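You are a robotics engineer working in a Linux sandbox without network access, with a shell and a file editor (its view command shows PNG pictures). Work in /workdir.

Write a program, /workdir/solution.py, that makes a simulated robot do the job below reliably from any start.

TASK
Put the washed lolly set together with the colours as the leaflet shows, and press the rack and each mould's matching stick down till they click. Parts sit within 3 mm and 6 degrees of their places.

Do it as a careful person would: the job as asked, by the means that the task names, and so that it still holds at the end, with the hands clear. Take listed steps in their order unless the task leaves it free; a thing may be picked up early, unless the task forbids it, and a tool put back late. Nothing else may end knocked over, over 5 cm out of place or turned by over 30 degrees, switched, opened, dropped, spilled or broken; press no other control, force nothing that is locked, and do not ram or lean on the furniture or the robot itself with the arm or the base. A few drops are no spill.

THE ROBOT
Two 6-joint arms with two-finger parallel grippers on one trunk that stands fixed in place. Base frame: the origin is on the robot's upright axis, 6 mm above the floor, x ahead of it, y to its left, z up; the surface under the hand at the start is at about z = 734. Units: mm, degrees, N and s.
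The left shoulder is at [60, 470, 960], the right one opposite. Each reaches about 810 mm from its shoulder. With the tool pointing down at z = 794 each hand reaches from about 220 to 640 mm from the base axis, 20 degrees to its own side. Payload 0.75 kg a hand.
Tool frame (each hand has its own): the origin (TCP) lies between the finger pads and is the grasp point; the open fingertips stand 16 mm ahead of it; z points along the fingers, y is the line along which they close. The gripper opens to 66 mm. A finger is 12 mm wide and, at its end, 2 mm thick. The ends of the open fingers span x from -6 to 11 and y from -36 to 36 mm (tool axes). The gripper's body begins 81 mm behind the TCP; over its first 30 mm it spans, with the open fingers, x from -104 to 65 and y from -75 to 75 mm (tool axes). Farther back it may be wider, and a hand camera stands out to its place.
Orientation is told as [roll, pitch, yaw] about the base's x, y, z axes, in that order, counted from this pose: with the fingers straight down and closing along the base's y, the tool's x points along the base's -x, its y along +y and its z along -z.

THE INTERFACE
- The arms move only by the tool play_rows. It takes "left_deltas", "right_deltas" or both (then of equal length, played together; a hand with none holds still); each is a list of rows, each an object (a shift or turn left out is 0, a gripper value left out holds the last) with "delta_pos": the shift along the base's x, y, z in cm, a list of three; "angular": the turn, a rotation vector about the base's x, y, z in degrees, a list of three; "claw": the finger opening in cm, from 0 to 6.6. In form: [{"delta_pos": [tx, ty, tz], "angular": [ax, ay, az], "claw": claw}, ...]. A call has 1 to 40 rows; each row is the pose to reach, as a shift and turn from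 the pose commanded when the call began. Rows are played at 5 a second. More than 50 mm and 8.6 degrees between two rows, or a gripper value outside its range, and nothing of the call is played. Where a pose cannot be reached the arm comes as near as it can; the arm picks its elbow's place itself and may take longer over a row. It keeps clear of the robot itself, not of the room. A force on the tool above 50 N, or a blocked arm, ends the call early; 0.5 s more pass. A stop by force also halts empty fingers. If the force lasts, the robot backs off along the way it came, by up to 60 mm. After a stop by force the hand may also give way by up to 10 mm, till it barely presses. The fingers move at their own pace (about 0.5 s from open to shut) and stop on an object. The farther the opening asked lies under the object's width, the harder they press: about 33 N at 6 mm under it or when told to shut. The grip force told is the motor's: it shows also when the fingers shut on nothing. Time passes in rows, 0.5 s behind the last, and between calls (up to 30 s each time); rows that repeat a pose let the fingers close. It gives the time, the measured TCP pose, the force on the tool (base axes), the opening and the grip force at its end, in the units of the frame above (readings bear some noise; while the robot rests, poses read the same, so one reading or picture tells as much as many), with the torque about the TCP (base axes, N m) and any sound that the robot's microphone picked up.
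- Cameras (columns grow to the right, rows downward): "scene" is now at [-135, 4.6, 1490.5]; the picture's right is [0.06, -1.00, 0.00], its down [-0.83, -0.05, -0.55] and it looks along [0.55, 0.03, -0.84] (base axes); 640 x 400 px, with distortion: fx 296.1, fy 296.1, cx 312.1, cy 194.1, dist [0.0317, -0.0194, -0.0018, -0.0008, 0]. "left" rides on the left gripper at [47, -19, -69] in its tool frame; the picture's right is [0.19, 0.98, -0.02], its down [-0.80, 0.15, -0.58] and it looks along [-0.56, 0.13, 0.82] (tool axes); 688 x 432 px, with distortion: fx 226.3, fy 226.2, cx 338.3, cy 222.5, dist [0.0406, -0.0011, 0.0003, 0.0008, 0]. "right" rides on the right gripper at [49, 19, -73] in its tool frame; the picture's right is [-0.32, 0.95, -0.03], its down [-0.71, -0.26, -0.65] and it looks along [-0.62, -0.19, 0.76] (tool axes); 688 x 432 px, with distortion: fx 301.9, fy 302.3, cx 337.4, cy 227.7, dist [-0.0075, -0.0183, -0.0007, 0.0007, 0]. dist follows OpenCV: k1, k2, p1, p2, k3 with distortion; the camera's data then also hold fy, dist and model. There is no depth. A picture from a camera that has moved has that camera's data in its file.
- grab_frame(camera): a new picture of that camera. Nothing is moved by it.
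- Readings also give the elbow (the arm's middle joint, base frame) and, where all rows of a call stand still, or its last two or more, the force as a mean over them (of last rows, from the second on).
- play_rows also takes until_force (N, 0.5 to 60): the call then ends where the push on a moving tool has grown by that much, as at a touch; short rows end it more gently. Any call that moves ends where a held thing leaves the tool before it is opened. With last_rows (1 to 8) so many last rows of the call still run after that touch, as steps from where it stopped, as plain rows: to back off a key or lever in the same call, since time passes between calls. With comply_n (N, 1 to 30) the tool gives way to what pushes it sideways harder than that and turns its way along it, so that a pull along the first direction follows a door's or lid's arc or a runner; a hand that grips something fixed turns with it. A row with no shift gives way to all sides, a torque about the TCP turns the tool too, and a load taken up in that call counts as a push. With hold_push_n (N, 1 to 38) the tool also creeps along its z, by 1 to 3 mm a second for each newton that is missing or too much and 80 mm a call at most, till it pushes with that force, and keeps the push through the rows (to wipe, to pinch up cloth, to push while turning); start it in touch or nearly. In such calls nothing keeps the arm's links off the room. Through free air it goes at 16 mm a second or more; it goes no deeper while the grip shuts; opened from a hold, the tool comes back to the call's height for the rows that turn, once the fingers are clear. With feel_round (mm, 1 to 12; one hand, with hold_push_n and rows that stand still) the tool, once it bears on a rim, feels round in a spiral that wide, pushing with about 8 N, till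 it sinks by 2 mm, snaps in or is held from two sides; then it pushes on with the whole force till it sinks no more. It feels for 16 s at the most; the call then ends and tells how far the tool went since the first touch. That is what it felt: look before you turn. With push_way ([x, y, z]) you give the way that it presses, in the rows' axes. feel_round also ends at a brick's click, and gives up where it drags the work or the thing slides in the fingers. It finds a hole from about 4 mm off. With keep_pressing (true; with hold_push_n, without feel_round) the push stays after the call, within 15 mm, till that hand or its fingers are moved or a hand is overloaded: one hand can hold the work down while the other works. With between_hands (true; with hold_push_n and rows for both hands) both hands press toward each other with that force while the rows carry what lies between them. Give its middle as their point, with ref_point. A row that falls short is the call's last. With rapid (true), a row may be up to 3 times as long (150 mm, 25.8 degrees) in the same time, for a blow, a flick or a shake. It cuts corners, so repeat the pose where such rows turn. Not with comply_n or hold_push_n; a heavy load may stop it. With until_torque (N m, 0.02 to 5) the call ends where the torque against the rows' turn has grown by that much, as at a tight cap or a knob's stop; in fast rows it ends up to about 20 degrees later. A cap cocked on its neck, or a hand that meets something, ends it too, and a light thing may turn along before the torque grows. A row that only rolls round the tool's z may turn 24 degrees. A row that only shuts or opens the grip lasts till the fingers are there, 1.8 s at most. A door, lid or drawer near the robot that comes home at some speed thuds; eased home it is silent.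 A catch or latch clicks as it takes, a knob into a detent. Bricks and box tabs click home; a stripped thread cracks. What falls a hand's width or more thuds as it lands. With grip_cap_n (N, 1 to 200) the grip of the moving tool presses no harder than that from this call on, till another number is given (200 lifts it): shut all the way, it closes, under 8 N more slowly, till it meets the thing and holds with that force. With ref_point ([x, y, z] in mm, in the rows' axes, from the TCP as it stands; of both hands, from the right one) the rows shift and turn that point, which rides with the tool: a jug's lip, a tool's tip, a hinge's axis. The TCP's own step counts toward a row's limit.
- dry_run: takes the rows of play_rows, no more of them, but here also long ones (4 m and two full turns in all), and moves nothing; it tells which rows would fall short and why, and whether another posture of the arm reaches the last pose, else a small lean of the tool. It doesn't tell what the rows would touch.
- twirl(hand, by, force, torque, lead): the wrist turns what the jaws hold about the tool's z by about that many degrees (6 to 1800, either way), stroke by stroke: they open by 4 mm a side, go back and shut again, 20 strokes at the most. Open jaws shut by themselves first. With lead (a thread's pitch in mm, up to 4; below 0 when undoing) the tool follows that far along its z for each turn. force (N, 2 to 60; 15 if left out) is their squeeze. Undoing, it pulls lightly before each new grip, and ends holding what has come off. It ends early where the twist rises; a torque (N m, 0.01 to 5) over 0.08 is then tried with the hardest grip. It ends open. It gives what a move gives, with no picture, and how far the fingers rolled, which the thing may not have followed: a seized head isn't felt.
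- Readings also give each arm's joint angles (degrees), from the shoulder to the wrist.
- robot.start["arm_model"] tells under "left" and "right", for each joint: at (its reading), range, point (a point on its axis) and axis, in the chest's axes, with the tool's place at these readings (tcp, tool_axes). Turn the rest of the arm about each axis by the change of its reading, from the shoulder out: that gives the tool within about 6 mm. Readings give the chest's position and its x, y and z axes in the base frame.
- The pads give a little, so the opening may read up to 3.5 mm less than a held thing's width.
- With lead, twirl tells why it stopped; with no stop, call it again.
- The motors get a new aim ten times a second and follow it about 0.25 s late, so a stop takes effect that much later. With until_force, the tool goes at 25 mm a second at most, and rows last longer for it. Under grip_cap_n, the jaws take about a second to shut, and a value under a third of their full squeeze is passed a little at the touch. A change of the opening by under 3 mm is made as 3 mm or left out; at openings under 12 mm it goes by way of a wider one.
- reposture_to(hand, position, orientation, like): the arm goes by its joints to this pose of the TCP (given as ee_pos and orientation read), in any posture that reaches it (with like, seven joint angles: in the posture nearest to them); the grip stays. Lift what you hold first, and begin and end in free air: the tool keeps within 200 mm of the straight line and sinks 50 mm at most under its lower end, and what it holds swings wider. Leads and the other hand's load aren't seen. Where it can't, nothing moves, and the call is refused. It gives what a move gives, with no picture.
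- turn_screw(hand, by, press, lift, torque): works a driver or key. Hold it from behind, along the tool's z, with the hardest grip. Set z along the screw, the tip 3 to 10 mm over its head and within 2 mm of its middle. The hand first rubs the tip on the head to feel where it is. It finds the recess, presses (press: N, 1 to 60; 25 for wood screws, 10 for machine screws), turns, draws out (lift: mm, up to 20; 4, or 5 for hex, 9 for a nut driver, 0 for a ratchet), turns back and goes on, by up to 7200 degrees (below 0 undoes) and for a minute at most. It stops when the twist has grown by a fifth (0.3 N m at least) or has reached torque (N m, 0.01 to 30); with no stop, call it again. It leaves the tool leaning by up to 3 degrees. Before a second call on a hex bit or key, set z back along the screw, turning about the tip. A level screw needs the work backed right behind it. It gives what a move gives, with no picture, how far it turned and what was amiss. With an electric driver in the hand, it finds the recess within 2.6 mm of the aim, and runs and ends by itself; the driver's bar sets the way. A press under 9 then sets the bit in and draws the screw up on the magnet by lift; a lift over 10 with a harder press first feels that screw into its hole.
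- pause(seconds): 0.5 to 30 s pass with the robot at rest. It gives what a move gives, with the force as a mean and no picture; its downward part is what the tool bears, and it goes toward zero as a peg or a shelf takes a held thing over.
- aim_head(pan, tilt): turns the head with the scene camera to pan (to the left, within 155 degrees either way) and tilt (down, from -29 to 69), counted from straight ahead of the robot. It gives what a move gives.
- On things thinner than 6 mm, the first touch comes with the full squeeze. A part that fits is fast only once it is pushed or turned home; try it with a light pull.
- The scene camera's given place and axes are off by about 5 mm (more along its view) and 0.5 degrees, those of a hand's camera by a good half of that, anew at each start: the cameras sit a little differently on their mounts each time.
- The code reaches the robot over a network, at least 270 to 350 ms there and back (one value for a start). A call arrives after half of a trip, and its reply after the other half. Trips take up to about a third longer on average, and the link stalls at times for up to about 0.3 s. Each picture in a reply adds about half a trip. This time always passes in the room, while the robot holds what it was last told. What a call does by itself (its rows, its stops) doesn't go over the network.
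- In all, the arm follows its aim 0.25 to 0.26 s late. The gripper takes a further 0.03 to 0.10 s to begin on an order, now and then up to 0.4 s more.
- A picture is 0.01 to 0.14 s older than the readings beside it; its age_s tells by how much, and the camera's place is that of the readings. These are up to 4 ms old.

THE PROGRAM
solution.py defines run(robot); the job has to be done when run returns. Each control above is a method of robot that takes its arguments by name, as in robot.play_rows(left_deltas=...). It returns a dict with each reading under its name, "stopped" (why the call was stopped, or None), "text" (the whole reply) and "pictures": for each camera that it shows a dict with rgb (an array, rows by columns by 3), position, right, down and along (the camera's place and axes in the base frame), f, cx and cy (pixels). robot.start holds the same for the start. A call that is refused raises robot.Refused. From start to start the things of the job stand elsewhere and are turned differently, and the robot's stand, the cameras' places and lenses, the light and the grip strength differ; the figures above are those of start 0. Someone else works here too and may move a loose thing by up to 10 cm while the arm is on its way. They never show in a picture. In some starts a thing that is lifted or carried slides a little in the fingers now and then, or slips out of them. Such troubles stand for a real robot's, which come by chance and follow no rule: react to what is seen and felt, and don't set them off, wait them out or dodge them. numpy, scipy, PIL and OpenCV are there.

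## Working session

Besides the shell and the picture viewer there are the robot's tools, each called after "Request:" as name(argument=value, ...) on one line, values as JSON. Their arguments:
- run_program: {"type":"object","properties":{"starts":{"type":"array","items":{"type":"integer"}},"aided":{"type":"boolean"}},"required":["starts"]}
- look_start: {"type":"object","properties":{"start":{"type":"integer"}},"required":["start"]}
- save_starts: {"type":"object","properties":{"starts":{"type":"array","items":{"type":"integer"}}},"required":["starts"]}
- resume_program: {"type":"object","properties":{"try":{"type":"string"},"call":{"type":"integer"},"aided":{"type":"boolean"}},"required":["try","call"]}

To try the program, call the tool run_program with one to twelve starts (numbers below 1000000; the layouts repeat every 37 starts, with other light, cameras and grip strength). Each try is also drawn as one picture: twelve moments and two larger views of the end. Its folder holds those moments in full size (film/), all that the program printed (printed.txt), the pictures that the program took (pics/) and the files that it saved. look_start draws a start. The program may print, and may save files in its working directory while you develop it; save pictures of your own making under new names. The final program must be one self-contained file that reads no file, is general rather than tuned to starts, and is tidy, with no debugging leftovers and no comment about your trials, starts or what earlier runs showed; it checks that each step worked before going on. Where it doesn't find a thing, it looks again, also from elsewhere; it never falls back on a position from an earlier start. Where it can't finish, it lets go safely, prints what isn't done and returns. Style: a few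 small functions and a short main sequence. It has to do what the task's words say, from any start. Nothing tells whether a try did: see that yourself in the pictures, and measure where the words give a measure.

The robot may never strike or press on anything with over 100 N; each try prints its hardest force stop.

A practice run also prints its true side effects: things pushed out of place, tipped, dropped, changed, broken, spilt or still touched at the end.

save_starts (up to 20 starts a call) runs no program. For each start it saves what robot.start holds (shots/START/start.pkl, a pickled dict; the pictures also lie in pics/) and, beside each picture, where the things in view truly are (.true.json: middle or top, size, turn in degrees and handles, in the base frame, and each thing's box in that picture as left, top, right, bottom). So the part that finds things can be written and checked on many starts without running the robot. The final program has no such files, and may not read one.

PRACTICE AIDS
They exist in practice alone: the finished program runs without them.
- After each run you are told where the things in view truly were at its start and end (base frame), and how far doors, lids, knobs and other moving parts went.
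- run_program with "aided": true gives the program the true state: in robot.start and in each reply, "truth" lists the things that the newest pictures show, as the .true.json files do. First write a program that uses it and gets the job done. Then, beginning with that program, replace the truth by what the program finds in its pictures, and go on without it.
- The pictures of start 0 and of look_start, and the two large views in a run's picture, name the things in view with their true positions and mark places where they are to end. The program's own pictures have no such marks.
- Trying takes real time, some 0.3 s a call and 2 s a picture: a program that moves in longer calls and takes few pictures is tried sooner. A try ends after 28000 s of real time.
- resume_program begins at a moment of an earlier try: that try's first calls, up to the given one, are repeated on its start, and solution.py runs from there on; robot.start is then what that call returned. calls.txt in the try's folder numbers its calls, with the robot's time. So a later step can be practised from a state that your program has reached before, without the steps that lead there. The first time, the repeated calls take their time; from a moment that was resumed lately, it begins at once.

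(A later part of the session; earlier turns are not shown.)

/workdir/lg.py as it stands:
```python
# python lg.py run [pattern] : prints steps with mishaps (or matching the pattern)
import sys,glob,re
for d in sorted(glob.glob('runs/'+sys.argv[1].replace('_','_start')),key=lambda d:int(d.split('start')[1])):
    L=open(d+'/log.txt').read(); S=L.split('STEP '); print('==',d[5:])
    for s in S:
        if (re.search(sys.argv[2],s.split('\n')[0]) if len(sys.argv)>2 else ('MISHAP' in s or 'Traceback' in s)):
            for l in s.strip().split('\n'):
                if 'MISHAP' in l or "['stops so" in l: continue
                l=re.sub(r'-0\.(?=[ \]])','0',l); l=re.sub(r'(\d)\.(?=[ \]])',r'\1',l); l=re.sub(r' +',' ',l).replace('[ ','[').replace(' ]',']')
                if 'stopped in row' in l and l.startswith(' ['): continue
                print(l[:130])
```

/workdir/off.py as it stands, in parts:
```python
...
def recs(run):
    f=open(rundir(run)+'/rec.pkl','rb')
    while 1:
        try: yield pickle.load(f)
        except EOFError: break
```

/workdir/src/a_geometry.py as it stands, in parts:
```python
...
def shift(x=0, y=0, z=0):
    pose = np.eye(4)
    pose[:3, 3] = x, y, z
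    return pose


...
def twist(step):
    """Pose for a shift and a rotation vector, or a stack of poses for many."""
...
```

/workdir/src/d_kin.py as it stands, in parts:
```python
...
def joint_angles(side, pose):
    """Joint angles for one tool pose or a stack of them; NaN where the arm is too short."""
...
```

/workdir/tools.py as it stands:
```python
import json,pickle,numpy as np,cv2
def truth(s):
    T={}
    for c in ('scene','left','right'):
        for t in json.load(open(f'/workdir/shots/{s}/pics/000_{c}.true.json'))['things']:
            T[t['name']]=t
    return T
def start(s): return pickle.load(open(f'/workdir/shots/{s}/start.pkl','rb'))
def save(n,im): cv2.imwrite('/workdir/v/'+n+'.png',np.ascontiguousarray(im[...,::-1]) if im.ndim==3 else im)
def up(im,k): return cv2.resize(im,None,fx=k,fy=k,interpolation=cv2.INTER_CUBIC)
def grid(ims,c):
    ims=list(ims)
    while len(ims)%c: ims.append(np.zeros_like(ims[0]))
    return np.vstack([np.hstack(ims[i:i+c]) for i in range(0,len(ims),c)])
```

Request:
run_program(starts=[1,4,13,19,22,26,30,33,34,35])

```text
start 1: the program ran to its end; ended at 1414 s after 652 calls; force stops 1, the hardest at 59 N; side effects: lo orange stick on the floor; picture: runs/025_start1/film.png
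truly, at the start (base frame, mm): lolly stand middle [536.0, -6.0, 779.0], turned 89.0 degrees; orange lolly mould middle [553.0, 315.0, 778.0], turned -139.0 degrees; blue lolly mould middle [647.0, 24.0, 778.0], turned 25.0 degrees; green lolly mould middle [606.0, 168.0, 778.0], turned -170.0 degrees; purple lolly mould middle [334.0, 242.0, 778.0], turned -68.0 degrees; yellow lolly mould middle [481.0, 163.0, 778.0], turned 94.0 degrees; red lolly mould middle [328.0, 342.0, 778.0], turned 73.0 degrees; lolly rack middle [378.0, 53.0, 755.0], turned -88.0 degrees; orange lolly stick middle [300.0, -243.0, 769.0], turned 74.0 degrees; blue lolly stick middle [626.0, -179.0, 763.0], turned -151.0 degrees; green lolly stick middle [541.0, -232.0, 792.0], turned -148.0 degrees; purple lolly stick middle [332.0, -276.0, 756.0], turned 55.0 degrees; yellow lolly stick middle [339.0, -108.0, 762.0], turned 86.0 degrees; red lolly stick middle [541.0, -146.0, 792.0], turned 109.0 degrees; stick block middle [461.0, -190.0, 757.0], turned -90.0 degrees; crank grip middle [436.0, -364.0, 754.0], turned 127.0 degrees
truly, at the end (base frame, mm): lolly stand middle [352.0, 21.0, 779.0], turned 89.0 degrees; orange lolly mould middle [321.0, 85.0, 787.0], turned 89.0 degrees; blue lolly mould middle [321.0, 21.0, 787.0], turned -90.0 degrees; green lolly mould middle [320.0, -44.0, 787.0], turned 90.0 degrees; purple lolly mould middle [385.0, 85.0, 787.0], turned 90.0 degrees; yellow lolly mould middle [384.0, 21.0, 787.0], turned 89.0 degrees; red lolly mould middle [384.0, -43.0, 787.0], turned -90.0 degrees; lolly rack middle [352.0, 21.0, 819.0], turned -91.0 degrees; blue lolly stick middle [626.0, -179.0, 763.0], turned -151.0 degrees; green lolly stick middle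 [544.0, -231.0, 792.0], turned -148.0 degrees; purple lolly stick middle [385.0, 85.0, 816.0], turned -91.0 degrees; yellow lolly stick middle [384.0, 21.0, 816.0], turned 90.0 degrees; red lolly stick middle [384.0, -43.0, 816.0], turned -89.0 degrees; green pump head middle [297.0, 458.0, 751.0], turned -57.0 degrees; drive plate middle [344.0, -466.0, 767.0], turned -135.0 degrees; pump collar middle [392.0, 518.0, 757.0], turned 102.0 degrees
CRASH les/imgproc/src/color.cpp:199: error: (-215:Assertion failed) !_src.empty() in function 'cvtColor'


MB 321 real 1348 cpu 214 mishaps 8

start 4: the program ran to its end; ended at 1316 s after 618 calls; force stops 0; side effects: none; picture: runs/025_start4/film.png
truly, at the start (base frame, mm): lolly stand middle [622.0, 51.0, 775.0], turned -91.0 degrees; purple lolly mould middle [587.0, 230.0, 774.0], turned -159.0 degrees; yellow lolly mould middle [733.0, 261.0, 774.0], turned 115.0 degrees; red lolly mould middle [350.0, 137.0, 774.0], turned -121.0 degrees; blue lolly mould middle [401.0, 274.0, 774.0], turned -22.0 degrees; orange lolly mould middle [505.0, 103.0, 774.0], turned -57.0 degrees; green lolly mould middle [470.0, 246.0, 774.0], turned -109.0 degrees; lolly rack middle [409.0, -74.0, 754.0], turned 83.0 degrees; purple lolly stick middle [588.0, -333.0, 761.0], turned -155.0 degrees; yellow lolly stick middle [575.0, -108.0, 761.0], turned 77.0 degrees; red lolly stick middle [630.0, -227.0, 761.0], turned -23.0 degrees; blue lolly stick middle [288.0, -192.0, 761.0], turned 66.0 degrees; orange lolly stick middle [534.0, -171.0, 761.0], turned 79.0 degrees; green lolly stick middle [345.0, -361.0, 739.0], turned 55.0 degrees; stick block middle [444.0, -267.0, 755.0], turned -99.0 degrees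; green pump head middle [379.0, 361.0, 752.0], turned -94.0 degrees
truly, at the end (base frame, mm): lolly stand middle [351.0, 4.0, 775.0], turned -89.0 degrees; purple lolly mould middle [320.0, 61.0, 782.0], turned 91.0 degrees; yellow lolly mould middle [323.0, 3.0, 782.0], turned -89.0 degrees; red lolly mould middle [324.0, -54.0, 782.0], turned -88.0 degrees; blue lolly mould middle [378.0, 60.0, 782.0], turned 90.0 degrees; orange lolly mould middle [378.0, 5.0, 782.0], turned -89.0 degrees; green lolly mould middle [380.0, -53.0, 782.0], turned 91.0 degrees; lolly rack middle [351.0, 4.0, 810.0], turned 91.0 degrees; purple lolly stick middle [320.0, 61.0, 808.0], turned 91.0 degrees; yellow lolly stick middle [322.0, 3.0, 808.0], turned 92.0 degrees; red lolly stick middle [324.0, -55.0, 808.0], turned -89.0 degrees; blue lolly stick middle [378.0, 60.0, 808.0], turned -90.0 degrees; orange lolly stick middle [378.0, 6.0, 808.0], turned 91.0 degrees; green lolly stick middle [380.0, -53.0, 808.0], turned -89.0 degrees; crank grip middle [394.0, -452.0, 755.0], turned 101.0 degrees; drive plate middle [309.0, -542.0, 767.0], turned -145.0 degrees
MB 317 real 1395 cpu 132 mishaps 1 The lolly set is put together.

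start 13: the program ran to its end; ended at 674 s after 308 calls; force stops 0; side effects: lo blue is still touched; picture: runs/025_start13/film.png
truly, at the start (base frame, mm): lolly stand middle [550.0, 47.0, 776.0], turned -93.0 degrees; yellow lolly mould middle [590.0, 305.0, 775.0], turned 132.0 degrees; green lolly mould middle [594.0, 230.0, 775.0], turned -96.0 degrees; red lolly mould middle [508.0, 315.0, 775.0], turned 7.0 degrees; purple lolly mould middle [386.0, 295.0, 775.0], turned 37.0 degrees; orange lolly mould middle [451.0, 245.0, 775.0], turned 12.0 degrees; blue lolly mould middle [686.0, 252.0, 775.0], turned 33.0 degrees; lolly rack middle [370.0, 69.0, 752.0], turned -95.0 degrees; yellow lolly stick middle [263.0, -227.0, 760.0], turned -109.0 degrees; green lolly stick middle [344.0, -84.0, 760.0], turned -64.0 degrees; red lolly stick middle [558.0, -162.0, 760.0], turned 42.0 degrees; purple lolly stick middle [568.0, -292.0, 760.0], turned -99.0 degrees; orange lolly stick middle [593.0, -214.0, 760.0], turned -42.0 degrees; blue lolly stick middle [577.0, -97.0, 754.0], turned -176.0 degrees; stick block middle [425.0, -194.0, 799.0], turned 81.0 degrees; pump collar middle [438.0, 348.0, 754.0], turned 116.0 degrees
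truly, at the end (base frame, mm): lolly stand middle [361.0, 3.0, 776.0], turned -91.0 degrees; yellow lolly mould middle [590.0, 305.0, 775.0], turned 132.0 degrees; green lolly mould middle [594.0, 230.0, 775.0], turned -96.0 degrees; red lolly mould middle [508.0, 315.0, 775.0], turned 7.0 degrees; purple lolly mould middle [395.0, 65.0, 784.0], turned -91.0 degrees; orange lolly mould middle [392.0, 3.0, 784.0], turned 87.0 degrees; blue lolly mould middle [410.0, 302.0, 838.0], turned 44.0 degrees; lolly rack middle [361.0, 3.0, 816.0], turned -91.0 degrees; yellow lolly stick middle [263.0, -227.0, 760.0], turned -109.0 degrees; green lolly stick middle [362.0, 219.0, 760.0], turned 90.0 degrees; red lolly stick middle [558.0, -162.0, 760.0], turned 42.0 degrees; purple lolly stick middle [568.0, -292.0, 760.0], turned -99.0 degrees; orange lolly stick middle [593.0, -214.0, 760.0], turned -42.0 degrees; blue lolly stick middle [409.0, -291.0, 743.0], turned -4.0 degrees; pump collar middle [438.0, 348.0, 754.0], turned 116.0 degrees; green pump head middle [340.0, 451.0, 748.0], turned -66.0 degrees
MB 321 real 771 cpu 122 mishaps 15 Not in place: red mould, yellow mould, green mould, blue mould, red stick, orange stick, yellow stick, green stick, blue stick, purple stick

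start 19: the program ran to its end; ended at 1197 s after 547 calls; force stops 0; side effects: none; picture: runs/025_start19/film.png
truly, at the start (base frame, mm): lolly stand middle [572.0, 37.0, 766.0], turned 86.0 degrees; purple lolly mould middle [709.0, 300.0, 765.0], turned -30.0 degrees; yellow lolly mould middle [466.0, 255.0, 766.0], turned 70.0 degrees; orange lolly mould middle [344.0, 209.0, 766.0], turned -90.0 degrees; green lolly mould middle [465.0, 9.0, 766.0], turned 66.0 degrees; blue lolly mould middle [631.0, 253.0, 766.0], turned 129.0 degrees; red lolly mould middle [373.0, 384.0, 766.0], turned -169.0 degrees; lolly rack middle [356.0, 30.0, 745.0], turned 88.0 degrees; purple lolly stick middle [305.0, -139.0, 752.0], turned 29.0 degrees; yellow lolly stick middle [283.0, -202.0, 752.0], turned -64.0 degrees; orange lolly stick middle [596.0, -213.0, 752.0], turned -31.0 degrees; green lolly stick middle [390.0, -281.0, 752.0], turned 51.0 degrees; blue lolly stick middle [526.0, -289.0, 752.0], turned 90.0 degrees; red lolly stick middle [533.0, -147.0, 752.0], turned 71.0 degrees; stick block middle [424.0, -201.0, 747.0], turned -99.0 degrees; pump collar middle [448.0, 389.0, 749.0], turned 135.0 degrees
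truly, at the end (base frame, mm): lolly stand middle [361.0, 41.0, 766.0], turned 94.0 degrees; purple lolly mould middle [331.0, 94.0, 773.0], turned 94.0 degrees; yellow lolly mould middle [333.0, 40.0, 773.0], turned -86.0 degrees; orange lolly mould middle [337.0, -16.0, 773.0], turned -86.0 degrees; green lolly mould middle [385.0, 98.0, 773.0], turned -87.0 degrees; blue lolly mould middle [390.0, 42.0, 773.0], turned 94.0 degrees; red lolly mould middle [392.0, -13.0, 773.0], turned -86.0 degrees; lolly rack middle [361.0, 41.0, 801.0], turned 94.0 degrees; purple lolly stick middle [331.0, 94.0, 798.0], turned 94.0 degrees; yellow lolly stick middle [333.0, 39.0, 799.0], turned -85.0 degrees; orange lolly stick middle [337.0, -16.0, 798.0], turned 94.0 degrees; green lolly stick middle [385.0, 98.0, 799.0], turned -89.0 degrees; blue lolly stick middle [390.0, 42.0, 798.0], turned 94.0 degrees; red lolly stick middle [392.0, -13.0, 798.0], turned 93.0 degrees; drive plate middle [287.0, -465.0, 762.0], turned -93.0 degrees; green pump head middle [405.0, 487.0, 744.0], turned -50.0 degrees
MB 307 real 1240 cpu 130 mishaps 1 The lolly set is put together.

start 22: the program ran to its end; ended at 1540 s after 766 calls; force stops 0; side effects: none; picture: runs/025_start22/film.png
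truly, at the start (base frame, mm): lolly stand middle [514.0, -10.0, 775.0], turned -169.0 degrees; blue lolly mould middle [563.0, 139.0, 775.0], turned 155.0 degrees; yellow lolly mould middle [495.0, 135.0, 775.0], turned 111.0 degrees; purple lolly mould middle [334.0, 226.0, 775.0], turned -55.0 degrees; green lolly mould middle [406.0, 130.0, 775.0], turned -23.0 degrees; red lolly mould middle [642.0, 194.0, 775.0], turned -43.0 degrees; orange lolly mould middle [285.0, 169.0, 775.0], turned 105.0 degrees; lolly rack middle [320.0, -44.0, 751.0], turned 95.0 degrees; blue lolly stick middle [618.0, -256.0, 759.0], turned 11.0 degrees; yellow lolly stick middle [326.0, -337.0, 759.0], turned -26.0 degrees; purple lolly stick middle [307.0, -223.0, 760.0], turned -85.0 degrees; green lolly stick middle [514.0, -219.0, 759.0], turned -80.0 degrees; red lolly stick middle [633.0, -151.0, 757.0], turned 134.0 degrees; orange lolly stick middle [531.0, -139.0, 759.0], turned -151.0 degrees; pump collar middle [409.0, 212.0, 753.0], turned 77.0 degrees; green pump head middle [276.0, 309.0, 748.0], turned -19.0 degrees
truly, at the end (base frame, mm): lolly stand middle [354.0, -8.0, 775.0], turned -144.0 degrees; blue lolly mould middle [386.0, 56.0, 784.0], turned -144.0 degrees; yellow lolly mould middle [336.0, 19.0, 784.0], turned 37.0 degrees; purple lolly mould middle [283.0, -18.0, 784.0], turned 36.0 degrees; green lolly mould middle [424.0, 4.0, 784.0], turned 34.0 degrees; red lolly mould middle [372.0, -33.0, 784.0], turned -144.0 degrees; orange lolly mould middle [319.0, -72.0, 784.0], turned 36.0 degrees; lolly rack middle [354.0, -8.0, 816.0], turned 35.0 degrees; blue lolly stick middle [386.0, 56.0, 812.0], turned -144.0 degrees; yellow lolly stick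 middle [336.0, 19.0, 812.0], turned 37.0 degrees; purple lolly stick middle [283.0, -18.0, 812.0], turned -144.0 degrees; green lolly stick middle [424.0, 4.0, 812.0], turned -144.0 degrees; red lolly stick middle [633.0, -151.0, 757.0], turned 134.0 degrees; orange lolly stick middle [319.0, -72.0, 812.0], turned -145.0 degrees; drip grid middle [323.0, 514.0, 749.0], turned -84.0 degrees; pump collar middle [374.0, 366.0, 753.0], turned 125.0 degrees
MB 318 real 1460 cpu 155 mishaps 22 Not in place: red stick

start 26: the program ran to its end; ended at 1113 s after 538 calls; force stops 0; side effects: lo block was pushed out of place; picture: runs/025_start26/film.png
truly, at the start (base frame, mm): lolly stand middle [565.0, 9.0, 781.0], turned -14.0 degrees; yellow lolly mould middle [373.0, 327.0, 780.0], turned -8.0 degrees; green lolly mould middle [701.0, 193.0, 780.0], turned 167.0 degrees; red lolly mould middle [621.0, 192.0, 780.0], turned -142.0 degrees; purple lolly mould middle [485.0, 227.0, 780.0], turned 167.0 degrees; orange lolly mould middle [543.0, 207.0, 780.0], turned 81.0 degrees; blue lolly mould middle [405.0, 240.0, 780.0], turned 71.0 degrees; lolly rack middle [368.0, 18.0, 758.0], turned -102.0 degrees; yellow lolly stick middle [401.0, -328.0, 766.0], turned 56.0 degrees; green lolly stick middle [499.0, -140.0, 766.0], turned 46.0 degrees; red lolly stick middle [532.0, -297.0, 766.0], turned -35.0 degrees; purple lolly stick middle [243.0, -261.0, 766.0], turned -139.0 degrees; orange lolly stick middle [283.0, -158.0, 766.0], turned -62.0 degrees; blue lolly stick middle [596.0, -127.0, 766.0], turned -59.0 degrees; stick block middle [405.0, -233.0, 803.0], turned -103.0 degrees; pump collar middle [522.0, 314.0, 761.0],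 turned 105.0 degrees
truly, at the end (base frame, mm): lolly stand middle [359.0, 23.0, 781.0], turned -38.0 degrees; yellow lolly mould middle [294.0, 36.0, 788.0], turned -39.0 degrees; green lolly mould middle [341.0, -1.0, 788.0], turned 141.0 degrees; red lolly mould middle [388.0, -38.0, 788.0], turned 144.0 degrees; purple lolly mould middle [331.0, 84.0, 788.0], turned 142.0 degrees; orange lolly mould middle [377.0, 46.0, 788.0], turned 142.0 degrees; blue lolly mould middle [425.0, 9.0, 788.0], turned -38.0 degrees; lolly rack middle [359.0, 23.0, 818.0], turned -38.0 degrees; yellow lolly stick middle [295.0, 36.0, 816.0], turned 141.0 degrees; green lolly stick middle [341.0, 0.0, 816.0], turned -39.0 degrees; red lolly stick middle [388.0, -38.0, 815.0], turned 142.0 degrees; purple lolly stick middle [331.0, 83.0, 815.0], turned 142.0 degrees; orange lolly stick middle [377.0, 46.0, 816.0], turned 139.0 degrees; blue lolly stick middle [425.0, 8.0, 815.0], turned 142.0 degrees; vacuum flask middle [530.0, -454.0, 878.0], turned -129.0 degrees; drive plate middle [250.0, -454.0, 775.0], turned -104.0 degrees
MB 319 real 1289 cpu 153 mishaps 0 The lolly set is put together.

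start 30: the program ran to its end; ended at 1106 s after 494 calls; force stops 0; side effects: none; picture: runs/025_start30/film.png
truly, at the start (base frame, mm): lolly stand middle [514.0, 1.0, 766.0], turned -87.0 degrees; yellow lolly mould middle [540.0, 316.0, 766.0], turned -176.0 degrees; green lolly mould middle [342.0, 273.0, 766.0], turned -18.0 degrees; red lolly mould middle [578.0, 174.0, 766.0], turned -9.0 degrees; purple lolly mould middle [514.0, 206.0, 766.0], turned -63.0 degrees; orange lolly mould middle [626.0, -62.0, 766.0], turned -106.0 degrees; blue lolly mould middle [679.0, 259.0, 766.0], turned -124.0 degrees; lolly rack middle [355.0, 49.0, 745.0], turned -99.0 degrees; yellow lolly stick middle [523.0, -179.0, 752.0], turned 140.0 degrees; green lolly stick middle [355.0, -110.0, 752.0], turned 84.0 degrees; red lolly stick middle [582.0, -170.0, 752.0], turned -70.0 degrees; purple lolly stick middle [552.0, -275.0, 752.0], turned -64.0 degrees; orange lolly stick middle [355.0, -289.0, 752.0], turned -96.0 degrees; blue lolly stick middle [270.0, -176.0, 752.0], turned 163.0 degrees; stick block middle [405.0, -200.0, 747.0], turned -98.0 degrees; pump collar middle [413.0, 354.0, 748.0], turned 129.0 degrees
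truly, at the end (base frame, mm): lolly stand middle [346.0, 57.0, 766.0], turned -88.0 degrees; yellow lolly mould middle [314.0, 114.0, 774.0], turned -89.0 degrees; green lolly mould middle [317.0, 57.0, 774.0], turned -88.0 degrees; red lolly mould middle [319.0, 0.0, 774.0], turned -87.0 degrees; purple lolly mould middle [372.0, 116.0, 774.0], turned 92.0 degrees; orange lolly mould middle [375.0, 59.0, 774.0], turned -88.0 degrees; blue lolly mould middle [377.0, 0.0, 774.0], turned 92.0 degrees; lolly rack middle [346.0, 57.0, 802.0], turned -88.0 degrees; yellow lolly stick middle [314.0, 114.0, 800.0], turned 92.0 degrees; green lolly stick middle [317.0, 57.0, 800.0], turned 93.0 degrees; red lolly stick middle [319.0, -1.0, 800.0], turned 92.0 degrees; purple lolly stick middle [372.0, 117.0, 799.0], turned -88.0 degrees; orange lolly stick middle [375.0, 59.0, 800.0], turned 92.0 degrees; blue lolly stick middle [377.0, 1.0, 800.0], turned -88.0 degrees; drive plate middle [305.0, -430.0, 759.0], turned -107.0 degrees; green pump head middle [366.0, 412.0, 743.0], turned -50.0 degrees
MB 309 real 1187 cpu 124 mishaps 0 The lolly set is put together.

start 33: the program ran to its end; ended at 1126 s after 514 calls; force stops 0; side effects: none; picture: runs/025_start33/film.png
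truly, at the start (base frame, mm): lolly stand middle [592.0, 25.0, 764.0], turned 78.0 degrees; purple lolly mould middle [422.0, 329.0, 764.0], turned -162.0 degrees; yellow lolly mould middle [579.0, 252.0, 764.0], turned -11.0 degrees; green lolly mould middle [408.0, 91.0, 764.0], turned -65.0 degrees; red lolly mould middle [534.0, 308.0, 764.0], turned -31.0 degrees; orange lolly mould middle [471.0, 241.0, 764.0], turned 28.0 degrees; blue lolly mould middle [636.0, 175.0, 764.0], turned 146.0 degrees; lolly rack middle [381.0, -8.0, 743.0], turned -8.0 degrees; purple lolly stick middle [531.0, -121.0, 750.0], turned 74.0 degrees; yellow lolly stick middle [301.0, -127.0, 750.0], turned 179.0 degrees; green lolly stick middle [520.0, -279.0, 750.0], turned 81.0 degrees; red lolly stick middle [603.0, -166.0, 750.0], turned -115.0 degrees; orange lolly stick middle [416.0, -276.0, 750.0], turned -111.0 degrees; blue lolly stick middle [441.0, -150.0, 776.0], turned 16.0 degrees; stick block middle [436.0, -188.0, 745.0], turned -98.0 degrees; crank grip middle [391.0, -351.0, 745.0], turned 142.0 degrees
truly, at the end (base frame, mm): lolly stand middle [353.0, 41.0, 764.0], turned 79.0 degrees; purple lolly mould middle [335.0, 103.0, 771.0], turned -101.0 degrees; yellow lolly mould middle [326.0, 46.0, 771.0], turned -101.0 degrees; green lolly mould middle [315.0, -9.0, 771.0], turned 80.0 degrees; red lolly mould middle [391.0, 91.0, 771.0], turned -100.0 degrees; orange lolly mould middle [381.0, 36.0, 771.0], turned -100.0 degrees; blue lolly mould middle [370.0, -20.0, 771.0], turned 82.0 degrees; lolly rack middle [353.0, 41.0, 800.0], turned -101.0 degrees; purple lolly stick middle [335.0, 103.0, 797.0], turned 78.0 degrees; yellow lolly stick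 middle [326.0, 45.0, 797.0], turned 80.0 degrees; green lolly stick middle [315.0, -8.0, 797.0], turned 80.0 degrees; red lolly stick middle [391.0, 90.0, 798.0], turned -101.0 degrees; orange lolly stick middle [381.0, 36.0, 797.0], turned -100.0 degrees; blue lolly stick middle [371.0, -20.0, 797.0], turned 79.0 degrees; drive plate middle [315.0, -473.0, 757.0], turned -124.0 degrees; green pump head middle [362.0, 448.0, 741.0], turned -76.0 degrees
MB 312 real 1145 cpu 126 mishaps 0 The lolly set is put together.

start 34: the program ran to its end; ended at 283 s after 121 calls; force stops 0; side effects: none; picture: runs/025_start34/film.png
truly, at the start (base frame, mm): lolly stand middle [574.0, -64.0, 763.0], turned 153.0 degrees; purple lolly mould middle [375.0, 175.0, 763.0], turned -95.0 degrees; yellow lolly mould middle [481.0, 140.0, 763.0], turned 45.0 degrees; orange lolly mould middle [590.0, 149.0, 763.0], turned -84.0 degrees; green lolly mould middle [481.0, 61.0, 763.0], turned 51.0 degrees; blue lolly mould middle [366.0, 81.0, 763.0], turned -137.0 degrees; red lolly mould middle [397.0, 241.0, 763.0], turned 42.0 degrees; lolly rack middle [361.0, -81.0, 742.0], turned -109.0 degrees; purple lolly stick middle [692.0, -410.0, 749.0], turned 83.0 degrees; yellow lolly stick middle [293.0, -266.0, 749.0], turned -148.0 degrees; orange lolly stick middle [264.0, -338.0, 749.0], turned -85.0 degrees; green lolly stick middle [388.0, -377.0, 763.0], turned 111.0 degrees; blue lolly stick middle [443.0, -210.0, 771.0], turned 120.0 degrees; red lolly stick middle [564.0, -251.0, 749.0], turned -116.0 degrees; stick block middle [418.0, -324.0, 744.0], turned -103.0 degrees; green pump head middle [401.0, 302.0, 741.0], turned -83.0 degrees
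truly, at the end (base frame, mm): lolly stand middle [574.0, -64.0, 763.0], turned 153.0 degrees; purple lolly mould middle [375.0, 175.0, 763.0], turned -95.0 degrees; yellow lolly mould middle [481.0, 140.0, 763.0], turned 45.0 degrees; orange lolly mould middle [590.0, 149.0, 763.0], turned -84.0 degrees; green lolly mould middle [481.0, 61.0, 763.0], turned 51.0 degrees; blue lolly mould middle [366.0, 81.0, 763.0], turned -137.0 degrees; red lolly mould middle [397.0, 241.0, 763.0], turned 42.0 degrees; lolly rack middle [348.0, -180.0, 760.0], turned 90.0 degrees; purple lolly stick middle [692.0, -410.0, 749.0], turned 83.0 degrees; yellow lolly stick middle [293.0, -266.0, 749.0], turned -148.0 degrees; orange lolly stick middle [264.0, -338.0, 749.0], turned -85.0 degrees; green lolly stick middle [388.0, -377.0, 763.0], turned 111.0 degrees; blue lolly stick middle [443.0, -210.0, 771.0], turned 120.0 degrees; red lolly stick middle [564.0, -251.0, 749.0], turned -116.0 degrees; crank grip middle [369.0, -485.0, 744.0], turned 114.0 degrees; tumbler middle [440.0, -538.0, 776.0], turned -63.0 degrees
MB 316 real 409 cpu 66 mishaps 8 ould, orange mould, yellow mould, green mould, blue mould, purple mould, red stick, orange stick, yellow stick, green stick, blue stick, purple stick

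start 35: the program ran to its end; ended at 531 s after 257 calls; force stops 0; side effects: none; picture: runs/025_start35/film.png
truly, at the start (base frame, mm): lolly stand middle [565.0, -23.0, 782.0], turned -102.0 degrees; purple lolly mould middle [444.0, 236.0, 781.0], turned -166.0 degrees; yellow lolly mould middle [482.0, 171.0, 781.0], turned -55.0 degrees; green lolly mould middle [596.0, 239.0, 781.0], turned 89.0 degrees; red lolly mould middle [407.0, 316.0, 781.0], turned 21.0 degrees; orange lolly mould middle [604.0, 165.0, 781.0], turned -17.0 degrees; blue lolly mould middle [682.0, 179.0, 781.0], turned 157.0 degrees; lolly rack middle [398.0, 1.0, 758.0], turned -105.0 degrees; purple lolly stick middle [636.0, -292.0, 766.0], turned 43.0 degrees; yellow lolly stick middle [267.0, -176.0, 766.0], turned 123.0 degrees; green lolly stick middle [580.0, -195.0, 760.0], turned 163.0 degrees; red lolly stick middle [432.0, -406.0, 772.0], turned -10.0 degrees; orange lolly stick middle [573.0, -258.0, 762.0], turned 18.0 degrees; blue lolly stick middle [535.0, -173.0, 769.0], turned -58.0 degrees; stick block middle [430.0, -228.0, 760.0], turned -104.0 degrees; crank grip middle [378.0, -379.0, 759.0], turned 50.0 degrees
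truly, at the end (base frame, mm): lolly stand middle [565.0, -23.0, 782.0], turned -102.0 degrees; purple lolly mould middle [444.0, 236.0, 781.0], turned -166.0 degrees; yellow lolly mould middle [482.0, 171.0, 781.0], turned -55.0 degrees; green lolly mould middle [596.0, 239.0, 781.0], turned 89.0 degrees; red lolly mould middle [407.0, 316.0, 781.0], turned 21.0 degrees; orange lolly mould middle [604.0, 165.0, 781.0], turned -17.0 degrees; blue lolly mould middle [682.0, 179.0, 781.0], turned 157.0 degrees; lolly rack middle [398.0, 1.0, 758.0], turned -105.0 degrees; purple lolly stick middle [636.0, -292.0, 766.0], turned 43.0 degrees; yellow lolly stick middle [267.0, -176.0, 766.0], turned 123.0 degrees; green lolly stick middle [580.0, -195.0, 760.0], turned 163.0 degrees; red lolly stick middle [432.0, -406.0, 772.0], turned -10.0 degrees; orange lolly stick middle [573.0, -258.0, 762.0], turned 18.0 degrees; blue lolly stick middle [535.0, -173.0, 769.0], turned -58.0 degrees; drive plate middle [292.0, -441.0, 770.0], turned -74.0 degrees; crank grip middle [378.0, -379.0, 759.0], turned 50.0 degrees
MB 271 real 412 cpu 30 mishaps 3 Not in place: all parts
```

```bash
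cd /workdir && sort -n mem.txt | head -1; for s in 35 34 13; do python lg.py 025_$s; done; grep -h LAG runs/025_*/log.txt | wc -l
```

```text
1796
== 025_start35
look_at_everything 0 0.0
CAL [13, 10] [0.9 2.2 6.4 10.3 18.8 2.2] [-4.9 -2.1 5.5 0.1 7.2]
the pictures of the rack don't agree
CAL [13, 10] [0.9 2.1 7.3 6.8 22.7 2.3] [-4.9 -1.8 5.8 0.2 7.3]
the pictures of the rack don't agree
CAL [13, 10] [1.1 2.4 6.2 10 16 2.5] [-4.7 -1.7 5.8 0.2 7.2]
the pictures of the rack don't agree
== 025_start34
seat_rack rack 82 173.2
 pick rack right 7.0 7 [-0.2 0.1 -1 332.9 -171.1 755.8]
 see rack 1 0.97 [-0.2 -0.4 0 0 0 0] 84
 see rack 1 0.97 [0.5 0 0 0 0 0] 86
 shut right rack 6.4 6.5 0 [0.6 -0.4 -0.5 0.2 0.2 0.2] 89 221.6
the left hand finds no place to watch from
the left hand finds no place to watch from
the left hand finds no place to watch from
the left hand finds no place to watch from
the left hand finds no place to watch from
the left hand finds no place to watch from
the left hand finds no place to watch from
the left hand finds no place to watch from
== 025_start13
seat_rack rack 97 237.8
 pick rack left 5.6 53 [0.1 0 -1 371.7 178.6 762.8]
 see rack 1 0.99 [0.3 -0.2 0 0 0 0] 100
 see rack 1 1.0 [-0.2 0.1 0 0 0 0] 102
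 shut left rack 7.8 7.4 0 [0.5 0.8 -0.3 -0.5 0.5 0] 106 256.8
the left arm stopped: stopped in row 7 (left hand): the held thing left the tool; the commanded pose is now the measured one
 search rack 3 0.99 [367.3 76.4 738] [0 0 1] 116
 pick rack left 5.8 72 [0.1 0 -1 376 185.3 763.1]
 see rack 1 0.98 [0.5 -0.3 0 0 0 0] 119
 see rack 1 0.96 [0.1 0 0 0 0 0.1] 121
 shut left rack 7.8 7.4 0 [0.6 1.2 0.4 -0.2 -0.3 0.1] 130 305.4
 LAG right [-6.6 -1 -10.7] 14 [-8.8 -7.3 1.4] 133
 see stand 2 0.92 [-0.7 0.2 0 0 0 0.1] 135
 see rack 2 0.98 [0.3 -0.7 -0.9 -0.3 -0.5 0] 135
 see stand 2 0.92 [-0.1 0 0 0 0 0] 140
 see rack 2 0.98 [-0.6 0.4 -0.2 0.2 -0.1 0.1] 140
 see rack 2 0.97 [0.4 -0.6 -0.3 -0.4 -0.1 0.1] 152
 rack [0.5 0.9 1.3 -0.2 0 -0.1] [4.3 -2.3 4.1]
 see rack 2 0.98 [-0.3 -1.3 1.4 0.1 0 0] 156
put_in blue mould 247 546.4
 search blue mould 3 0.64 [682.3 253.3 738.8] [0 0 1] 253
 pick blue mould left 19.2 4 [0.5 0.4 -0.8 679.9 250.3 817.2]
 see blue mould 1 0.66 [0.2 0.3 0 0 0 0] 256
 LAG left [-6 2 -10.4] 4 [5.7 -3.9 1] 257
 see blue mould 1 0.63 [-0.7 -0.3 0 0 0 -0.2] 258
 shut left blue mould 33.4 36.0 0 [2.8 2.2 2.3 0.4 0.4 0.2] 268 595.2
 LAG left [3.7 -0.3 14.9] 5 [-5.3 3.4 -3.1] 269
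 LAG left [5.2 25.5 -6.5] 30 [9.4 -7.6 13.7] 271
the left arm is held up
 LAG left [-5.6 25.2 -22.1] 6 [-0.1 -1 -5.2] 274
the left arm is held up
 LAG left [-2.1 22.9 -8.1] 5 [-5.3 5.7 7.1] 277
the left arm is held up
 LAG left [-6 25.7 -23.7] 5 [0.7 -0.5 -4.9] 280
the left arm is held up
 LAG left [-6 21.2 -22.2] 7 [-10.4 6 0.3] 283
the left arm is held up
 LAG left [-8.2 21.5 -18.6] 3 [10.7 -7.5 -3.4] 286
the left arm is held up
 LAG left [-17.7 24.3 -43.8] 3 [3.6 -3.8 -4.3] 289
the left arm is held up
withdraw 289 640.3
 LAG left [-23.1 5.9 -38.6] 21 [8.2 -1.3 0.8] 290
the left arm is held up
 LAG left [-23.1 6.1 -37.5] 3 [-6 -1.1 -3.7] 293
the left arm is held up
 LAG left [-22.4 4.1 -36.2] 3 [-6.1 -0.6 -4.2] 296
the left arm is held up
 LAG left [-22.1 4.7 -37.9] 3 [-5.1 -1 -4.5] 299
the left arm is held up
 LAG left [-23.4 19 -18] 15 [-4.3 5.5 2.5] 302
the left arm is held up
 LAG left [-23.4 19 -18.5] 3 [-4.6 4.3 -0.1] 305
the left arm is held up
 LAG left [-24.3 20.3 -18.7] 3 [-4.4 5.5 0] 308
the left arm is held up
Stopped: the hands can't be brought clear
Not in place: red mould, yellow mould, green mould, blue mould, red stick, orange stick, yellow stick, green stick, blue stick, pu
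37
```

```bash
cd /workdir && cat t8.py; cat > cj.py <<'E'
# python cj.py run from to : calls with aim and read joints
from off import *
run,a,b=sys.argv[1],int(sys.argv[2]),int(sys.argv[3]); aim={}
def rd(r,n):
    P=shift(*r[n+'_ee_pos']); P[:3,:3]=Rotation.from_euler('xyz',r[n+'_orientation'],True).as_matrix()*(-1,1,-1); return P
for name,kw,r,n in recs(run):
    if name=='start':
        for h,s in (('left',1),('right',-1)): aim[h]=shift(z=10)@rd(r,h)@twist((0,0,0,1.1*s,-.5,0))
    if name=='play_rows' and isinstance(r,dict):
        h='left' if 'left_deltas' in kw else 'right'; s=1 if h=='left' else -1; row=kw[h+'_deltas'][-1]
        P=aim[h].copy(); P[:3,3]+=np.array(row['delta_pos'])*10; P[:3,:3]=Rotation.from_rotvec(row['angular'],degrees=True).as_matrix()@P[:3,:3]; aim[h]=P
        if a<=n<=b:
            q=joint_angles(s,rd(r,h)); ex=[l[:150] for l in r['text'].split('\n') if not l.startswith(('left_','right_','chest','head','t:','stops so'))]
            with np.printoptions(precision=1): print(n,h[0],len(kw[h+'_deltas']),'p',rd(r,h)[:3,3].round().astype(int),'q',q,'trail',q-joint_angles(s,P),'F',np.round(r[h+'_contact_force']).astype(int),r[h+'_gripper_width'],*ex)
        if r['stopped'] or 'out of reach' in r['text']: aim[h]=shift(z=10)@rd(r,h)@twist((0,0,0,1.1*s,-.5,0))
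E
python cj.py 025_13 254 274 | sed 's/  */ /g'
```

```text
from off import *
def pose(r,s):
    P=shift(*r[s+'_ee_pos']); P[:3,:3]=Rotation.from_euler('xyz',r[s+'_orientation'],True).as_matrix()*(-1,1,-1); return P
def off(A,x):
    B=A@twist(np.r_[0,0,0,x[3:]]); B[...,:3,3]+=x[:3]; return B
for run in sys.argv[1:]:
  b=load(run,os.path.basename(glob.glob(rundir(run)+'/at*.pkl')[0])[:-4])['bench']
  for name,kw,r,n in recs(run):
    if name=='start': aim={s:pose(r,s) for s in('left','right')}; D={s:[[aim[s]]] for s in aim}
    if name=='play_rows':
        s=list(kw)[0].split('_')[0]; side=1 if s=='left' else -1; row=kw[s+'_deltas'][-1]
        A=aim[s].copy(); A[:3,3]+=np.array(row['delta_pos'])*10; A[:3,:3]=Rotation.from_rotvec(row['angular'],degrees=True).as_matrix()@A[:3,:3]; aim[s]=A
        if r['stopped'] or 'out of reach' in r['text']: aim[s]=pose(r,s); D[s].append([aim[s]]); continue
        q=np.delete(r[s+'_joint angles'],2); D[s][-1].append((A,q))
  for arm in b.arms:
    for seg in D[arm.name]:
        if len(seg)<10: continue
        A,q=map(np.array,zip(*seg[1:]))
        tr=lambda x:joint_angles(arm.side,off(A,x))-q
        x0=np.array([0,0,10,1.1*arm.side,-.5,0])
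        x=least_squares(lambda x:np.nan_to_num(tr(x)-np.nanmean(tr(x),0)).ravel(),x0,loss='soft_l1',f_scale=.3).x
        print(run,arm.name,len(A),'H0',np.nanstd(tr(0*x),0),'cal',np.nanstd(tr(x0),0),'fit',np.nanstd(tr(x),0)); print("   ",np.nanmean(tr(x0),0))
254 l 29 p [648 209 913] q [ 37.6 54.4 45.9 -54.3 69.1 -25.6] trail [ 0.8 3.3 -0.1 -2.5 0.4 1.3] F [-3 2 -2] 49.0 left joints allow a turn about the tool's z of: [150.0, -200.0]
255 l 28 p [650 226 862] q [ 33.2 60.6 36.6 -38.4 72.8 80.5] trail [ 0.2 4. -7.1 2. 5. -3.2] F [-5 3 2] 49.0 left joints allow a turn about the tool's z of: [250.0, -90.0]
257 l 5 p [663 242 825] q [ 30.7 60.9 43.1 -38.9 63.6 82.6] trail [ 0.2 3.8 -5.8 2.4 4.6 -2.8] F [ 6 -4 1] 49.0 left joints allow a turn about the tool's z of: [250.0, -90.0]
259 l 4 p [686 245 824] q [ 29.4 65.6 34.5 -38.2 63.9 80.1] trail [ 0.3 4.2 -7. 2.7 5. -3.3] F [-16 9 2] 49.0 left joints allow a turn about the tool's z of: [250.0, -90.0]
260 l 2 p [680 250 813] q [ 29.4 66.1 35.2 -38.3 64.7 80. ] trail [ 0.3 4.4 -7.5 2.6 5. -3.4] F [ 5 -4 2] 49.0 left joints allow a turn about the tool's z of: [250.0, -90.0]
261 l 2 p [684 248 820] q [ 29.3 66.2 33.7 -38.3 65.1 79.9] trail [ 0.3 4.6 -7.7 2.9 5.4 -3.5] F [-16 8 2] 49.0 left joints allow a turn about the tool's z of: [250.0, -90.0]
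262 l 2 p [680 251 813] q [ 29.3 66.3 35. -38.6 65. 79.8] trail [ 0.3 4.5 -7.6 2.7 5.3 -3.5] F [-2 1 2] 49.0 left joints allow a turn about the tool's z of: [250.0, -90.0]
263 l 2 p [683 249 818] q [ 29.3 66.4 33.8 -38.4 65. 79.9] trail [-0. 4.6 -7.4 2.9 5.3 -3.7] F [-10 5 3] 49.0 left joints allow a turn about the tool's z of: [250.0, -90.0]
264 l 2 p [682 249 815] q [ 29.3 66.4 34.4 -38.5 64.8 80.2] trail [-0.1 4.6 -7.8 2.5 5. -3.4] F [ 3 -2 2] 49.0 left joints allow a turn about the tool's z of: [250.0, -90.0]
265 l 2 p [684 249 820] q [ 29.3 66.3 33.6 -38.5 65.3 80.1] trail [-0.2 4.5 -7.6 2.7 5.2 -3.3] F [-16 9 2] 49.0 left joints allow a turn about the tool's z of: [250.0, -90.0]
266 l 2 p [679 250 809] q [ 29.4 66.4 35.3 -38.4 64.7 80.1] trail [-0.2 4.4 -7. 2.6 4.6 -3.3] F [-5 4 1] 49.0 left joints allow a turn about the tool's z of: [250.0, -90.0]
267 l 2 p [683 248 820] q [ 29.5 66.3 33.7 -38.6 65.3 80.2] trail [-0.1 4.4 -6.8 2.8 5. -3.2] F [-14 8 2] 49.0 left joints allow a turn about the tool's z of: [250.0, -90.0]
268 l 2 p [684 247 820] q [ 29.5 66.3 33.7 -38.8 65. 80.2] trail [-0.1 4.4 -6.8 2.7 4.7 -3.2] F [ 5 -2 1] 33.4 left joints allow a turn about the tool's z of: [250.0, -90.0]
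269 l 6 p [689 246 895] q [ 29.5 64.1 24.3 -37.1 73.4 73.8] trail [-0.1 7.5 -9.9 2.2 6.3 -3.7] F [-5 3 -3] 33.4 left joints allow a turn about the tool's z of: [250.0, -100.0]
270 r 24 p [ 306 -474 1062] q [ -1. -21.8 111.7 0. 89.6 -0.6] trail [-1.2 0.1 3.3 1.4 -2.1 -0.2] F [8 1 3] 66.0 right joints allow a turn about the tool's z of: [170.0, -170.0]
271 l 31 p [398 -32 911] q [ 50.3 33.2 78.5 29.9 37.1 -47.2] trail [ 0.2 -0.2 -1.7 -4. -1.2 3.6] F [ 9 -8 14] 33.3 left joints allow a turn about the tool's z of: [130.0, -220.0]
272 l 2 p [398 -32 911] q [ 50.3 33.2 78.5 30.2 37. -47.4] trail [ 0.2 -0.2 -1.6 -3.8 -1.3 3.5] F [ 8 -7 14] 33.3 left joints allow a turn about the tool's z of: [130.0, -220.0]
273 r 2 p [ 306 -474 1062] q [ -1. -21.9 111.7 0. 89.6 -0.6] trail [-1.2 0.1 3.4 1.4 -2.1 -0.2] F [7 0 4] 66.0 right joints allow a turn about the tool's z of: [170.0, -170.0]
274 l 7 p [389 -11 949] q [ 51.7 26.2 81.5 18. 39.7 -32.3] trail [ 0.8 3.4 -1. -4.7 0.8 4.3] F [ 0 -1 -5] 33.3 left joints allow a turn about the tool's z of: [140.0, -200.0]
```

```bash
cd /workdir && grep -h -B1 -A1 LAG runs/025_start{1,4,19,22,26,30,33}/log.txt | grep LAG | sed 's/  */ /g'
```

```text
 LAG right [-6.1 0.7 -7. ] 24 [1.8 0.9 3.9] 120
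 LAG right [ 3.2 3. 11.4] 4 [-6.3 -2.3 37.9] 444
 LAG right [ 3.9 -7.6 -7.1] 6 [-2. -0.8 -6.6] 465
 LAG right [ 4.2 10.2 4.9] 65 [-8.3 -3.1 1.3] 513
 LAG left [ 2.2 -0.2 9.7] 4 [-12.7 5.8 8.3] 321
 LAG left [ 5.6 -3.3 27.2] 4 [-16.3 4.6 19.7] 323
 LAG left [ -0.2 3.6 -10.6] 6 [14.5 -7.8 -4. ] 326
 LAG right [-1.9 -2.8 -9.8] 6 [-1.2 -1.2 -5.6] 486
 LAG left [ 9.4 -2.5 42.2] 7 [ 5. -0.8 19.3] 163
 LAG left [ -0.5 2.6 -17.3] 6 [ -0.5 2.4 -12.2] 244
 LAG left [ 6.5 -5.6 14.7] 28 [-9.3 7.6 0.8] 245
 LAG left [-5.8 -6. -3.9] 22 [-16.5 11.6 -0.7] 270
 LAG left [ -3.2 -11.7 2.4] 24 [ 4.7 -0.8 1.3] 290
 LAG left [-1.3 5.8 -8.6] 5 [-1.8 0.7 -5.4] 375
 LAG left [-0.1 -2.3 9.3] 6 [ 0.7 -0.7 15.1] 404
 LAG left [-0.3 2.9 -8.9] 6 [-0.8 2.6 -6.9] 412
 LAG left [-1. 2.1 -9.4] 5 [-1.6 1.7 -5.9] 450
```

```bash
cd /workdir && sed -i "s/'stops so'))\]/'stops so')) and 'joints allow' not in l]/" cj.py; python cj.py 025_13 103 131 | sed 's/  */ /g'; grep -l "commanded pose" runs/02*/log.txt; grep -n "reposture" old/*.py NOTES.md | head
```

```text
103 l 4 p [374 176 762] q [ 44.5 32.3 105.2 -5. 37.8 -130.7] trail [-0. 0.6 0.5 0.5 0.1 -1. ] F [-5 5 3] 19.9
104 l 2 p [375 177 762] q [ 44.4 32.4 105.1 -5.1 37.8 -130.5] trail [-0. 0.6 0.4 0.5 -0.6 -0.8] F [-1 0 2] 19.9
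105 l 2 p [374 178 762] q [ 44.4 32.4 105. -5.1 38.7 -130.5] trail [-0.1 0.6 0.4 0.5 -0.2 -0.9] F [-6 6 1] 19.9
106 l 2 p [374 179 762] q [ 44.4 32.3 105.1 -5.1 38.7 -130.4] trail [-0.1 0.6 0.5 0.5 -0.2 -0.8] F [-6 4 1] 7.8
107 l 7 p [372 179 820] q [ 44.4 24.7 104.3 -4.2 46.9 -130.9] trail [-0.3 2.5 0.9 0.4 -0.8 -0.1] F [ 2 -2 2] 0.0 stopped in row 7 (left hand): the held thing left the tool; the commanded pose is now the measured one
108 l 2 p [372 179 820] q [ 44.4 24.7 104.3 -4.2 46.9 -130.9] trail [-0.2 0.6 1.4 0.3 -3.2 -0.3] F [ 2 -3 1] 0.0
109 r 2 p [ 425 -294 831] q [ 14.5 24.8 105.2 28. 57. -93.8] trail [ 0.1 2.3 1.1 0.1 -0.7 -0.2] F [-4 0 0] 16.9
110 l 7 p [370 178 887] q [ 44.8 16.8 101.8 -3.8 56. -131. ] trail [-0.3 1.4 2.3 0.2 -3.4 0.1] F [ 1 0 -6] 0.0
111 l 8 p [371 106 937] q [ 52.7 14.5 97.4 -10.6 48.8 -141.5] trail [-0.6 2. 2. 1. -2.9 -0.6] F [ 2 -1 -4] 66.0
113 l 11 p [340 52 943] q [ 64.9 21.5 87.2 -26.3 59. -158.3] trail [-1. -0.1 1.7 1.5 -2.9 -1. ] F [-3 9 -1] 66.0
115 l 11 p [284 84 921] q [ 71.6 6.9 121.8 -64.6 30.1 -144.7] trail [-1.4 2. -0. 1.4 -2.7 -1.8] F [ 3 -8 -2] 66.0
117 l 31 p [346 148 865] q [ 59.2 16.1 113.4 -38.1 40.8 -37.6] trail [ 1. 0.9 0.9 -4. -0.8 3.6] F [-4 7 1] 20.7
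118 l 30 p [365 183 822] q [ 45.4 25.3 102.6 -5.6 52.2 51. ] trail [ 0.4 2.1 -2.2 -0.2 3. 0.1] F [-6 7 1] 20.7
120 l 6 p [376 186 788] q [ 43.5 28.1 106.2 -5.1 41.2 50. ] trail [ 0.4 1.9 -2.8 -0.7 3.6 0.9] F [ 0 -1 3] 20.7
122 l 4 p [380 184 764] q [ 43. 31.8 105.6 -4.6 37.8 49.3] trail [ 0.3 1.8 -2.3 -0.4 3.7 0.6] F [-5 4 3] 20.7
123 l 2 p [377 187 761] q [ 43.1 31.8 106.2 -4.6 37.5 49.2] trail [-0. 1.8 -2.7 -0.4 3.4 0.5] F [ 1 -2 2] 20.7
124 l 2 p [380 183 764] q [ 43.2 31.9 105.5 -4.7 37.6 49.4] trail [ 0.1 1.8 -2.3 -0.4 3.5 0.7] F [-5 6 2] 20.7
125 l 2 p [376 187 761] q [ 43.2 31.8 106.2 -5.1 37.8 49.6] trail [ 0.4 1.8 -2.6 -0.5 3.2 0.9] F [ 2 -2 2] 20.7
126 l 2 p [379 184 763] q [ 43.2 31.9 105.7 -4.7 37.6 49.2] trail [ 0.4 1.8 -2. -0.5 3.6 0.5] F [-6 4 2] 20.7
127 l 2 p [380 184 763] q [ 43.2 31.9 105.7 -4.7 37.5 49.3] trail [ 0.4 1.7 -2. -0.5 3.5 0.4] F [-5 4 3] 20.7
128 l 2 p [378 188 761] q [ 42.9 31.9 106.1 -4.7 37.6 49.4] trail [ 0.2 1.7 -2.6 -0.5 3.1 0.5] F [ 0 -1 2] 20.7
129 l 2 p [379 184 763] q [ 43.1 31.9 105.6 -4.4 37.9 49.4] trail [-0. 1.7 -2.1 -0.2 3.4 0.5] F [-5 6 2] 20.7
130 l 2 p [379 184 763] q [ 43.1 32. 105.5 -4.4 37.9 49.2] trail [-0. 1.8 -2.1 -0.1 3.4 0.3] F [-7 6 3] 7.8
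131 l 6 p [378 185 817] q [ 43.2 24.9 104.5 -4.1 46.3 48.3] trail [ 0. 4.3 -1.8 -0.6 2.9 0.7] F [ 1 1 -8] 7.8
runs/023_start0/log.txt
runs/024_start13/log.txt
runs/025_start1/log.txt
runs/025_start13/log.txt
old/e11.py:13:        if n=='reposture_to' and kw['hand']=='left': aim=frame(kw['position'],-Z,-X)
old/x0.py:8:        A.note(robot.reposture_to(hand=A.name,position=[350,330*A.side,1000],orientation=[0,0,0])); A.aim=frame([350,330*A.side,1000],-Z,-X)
```

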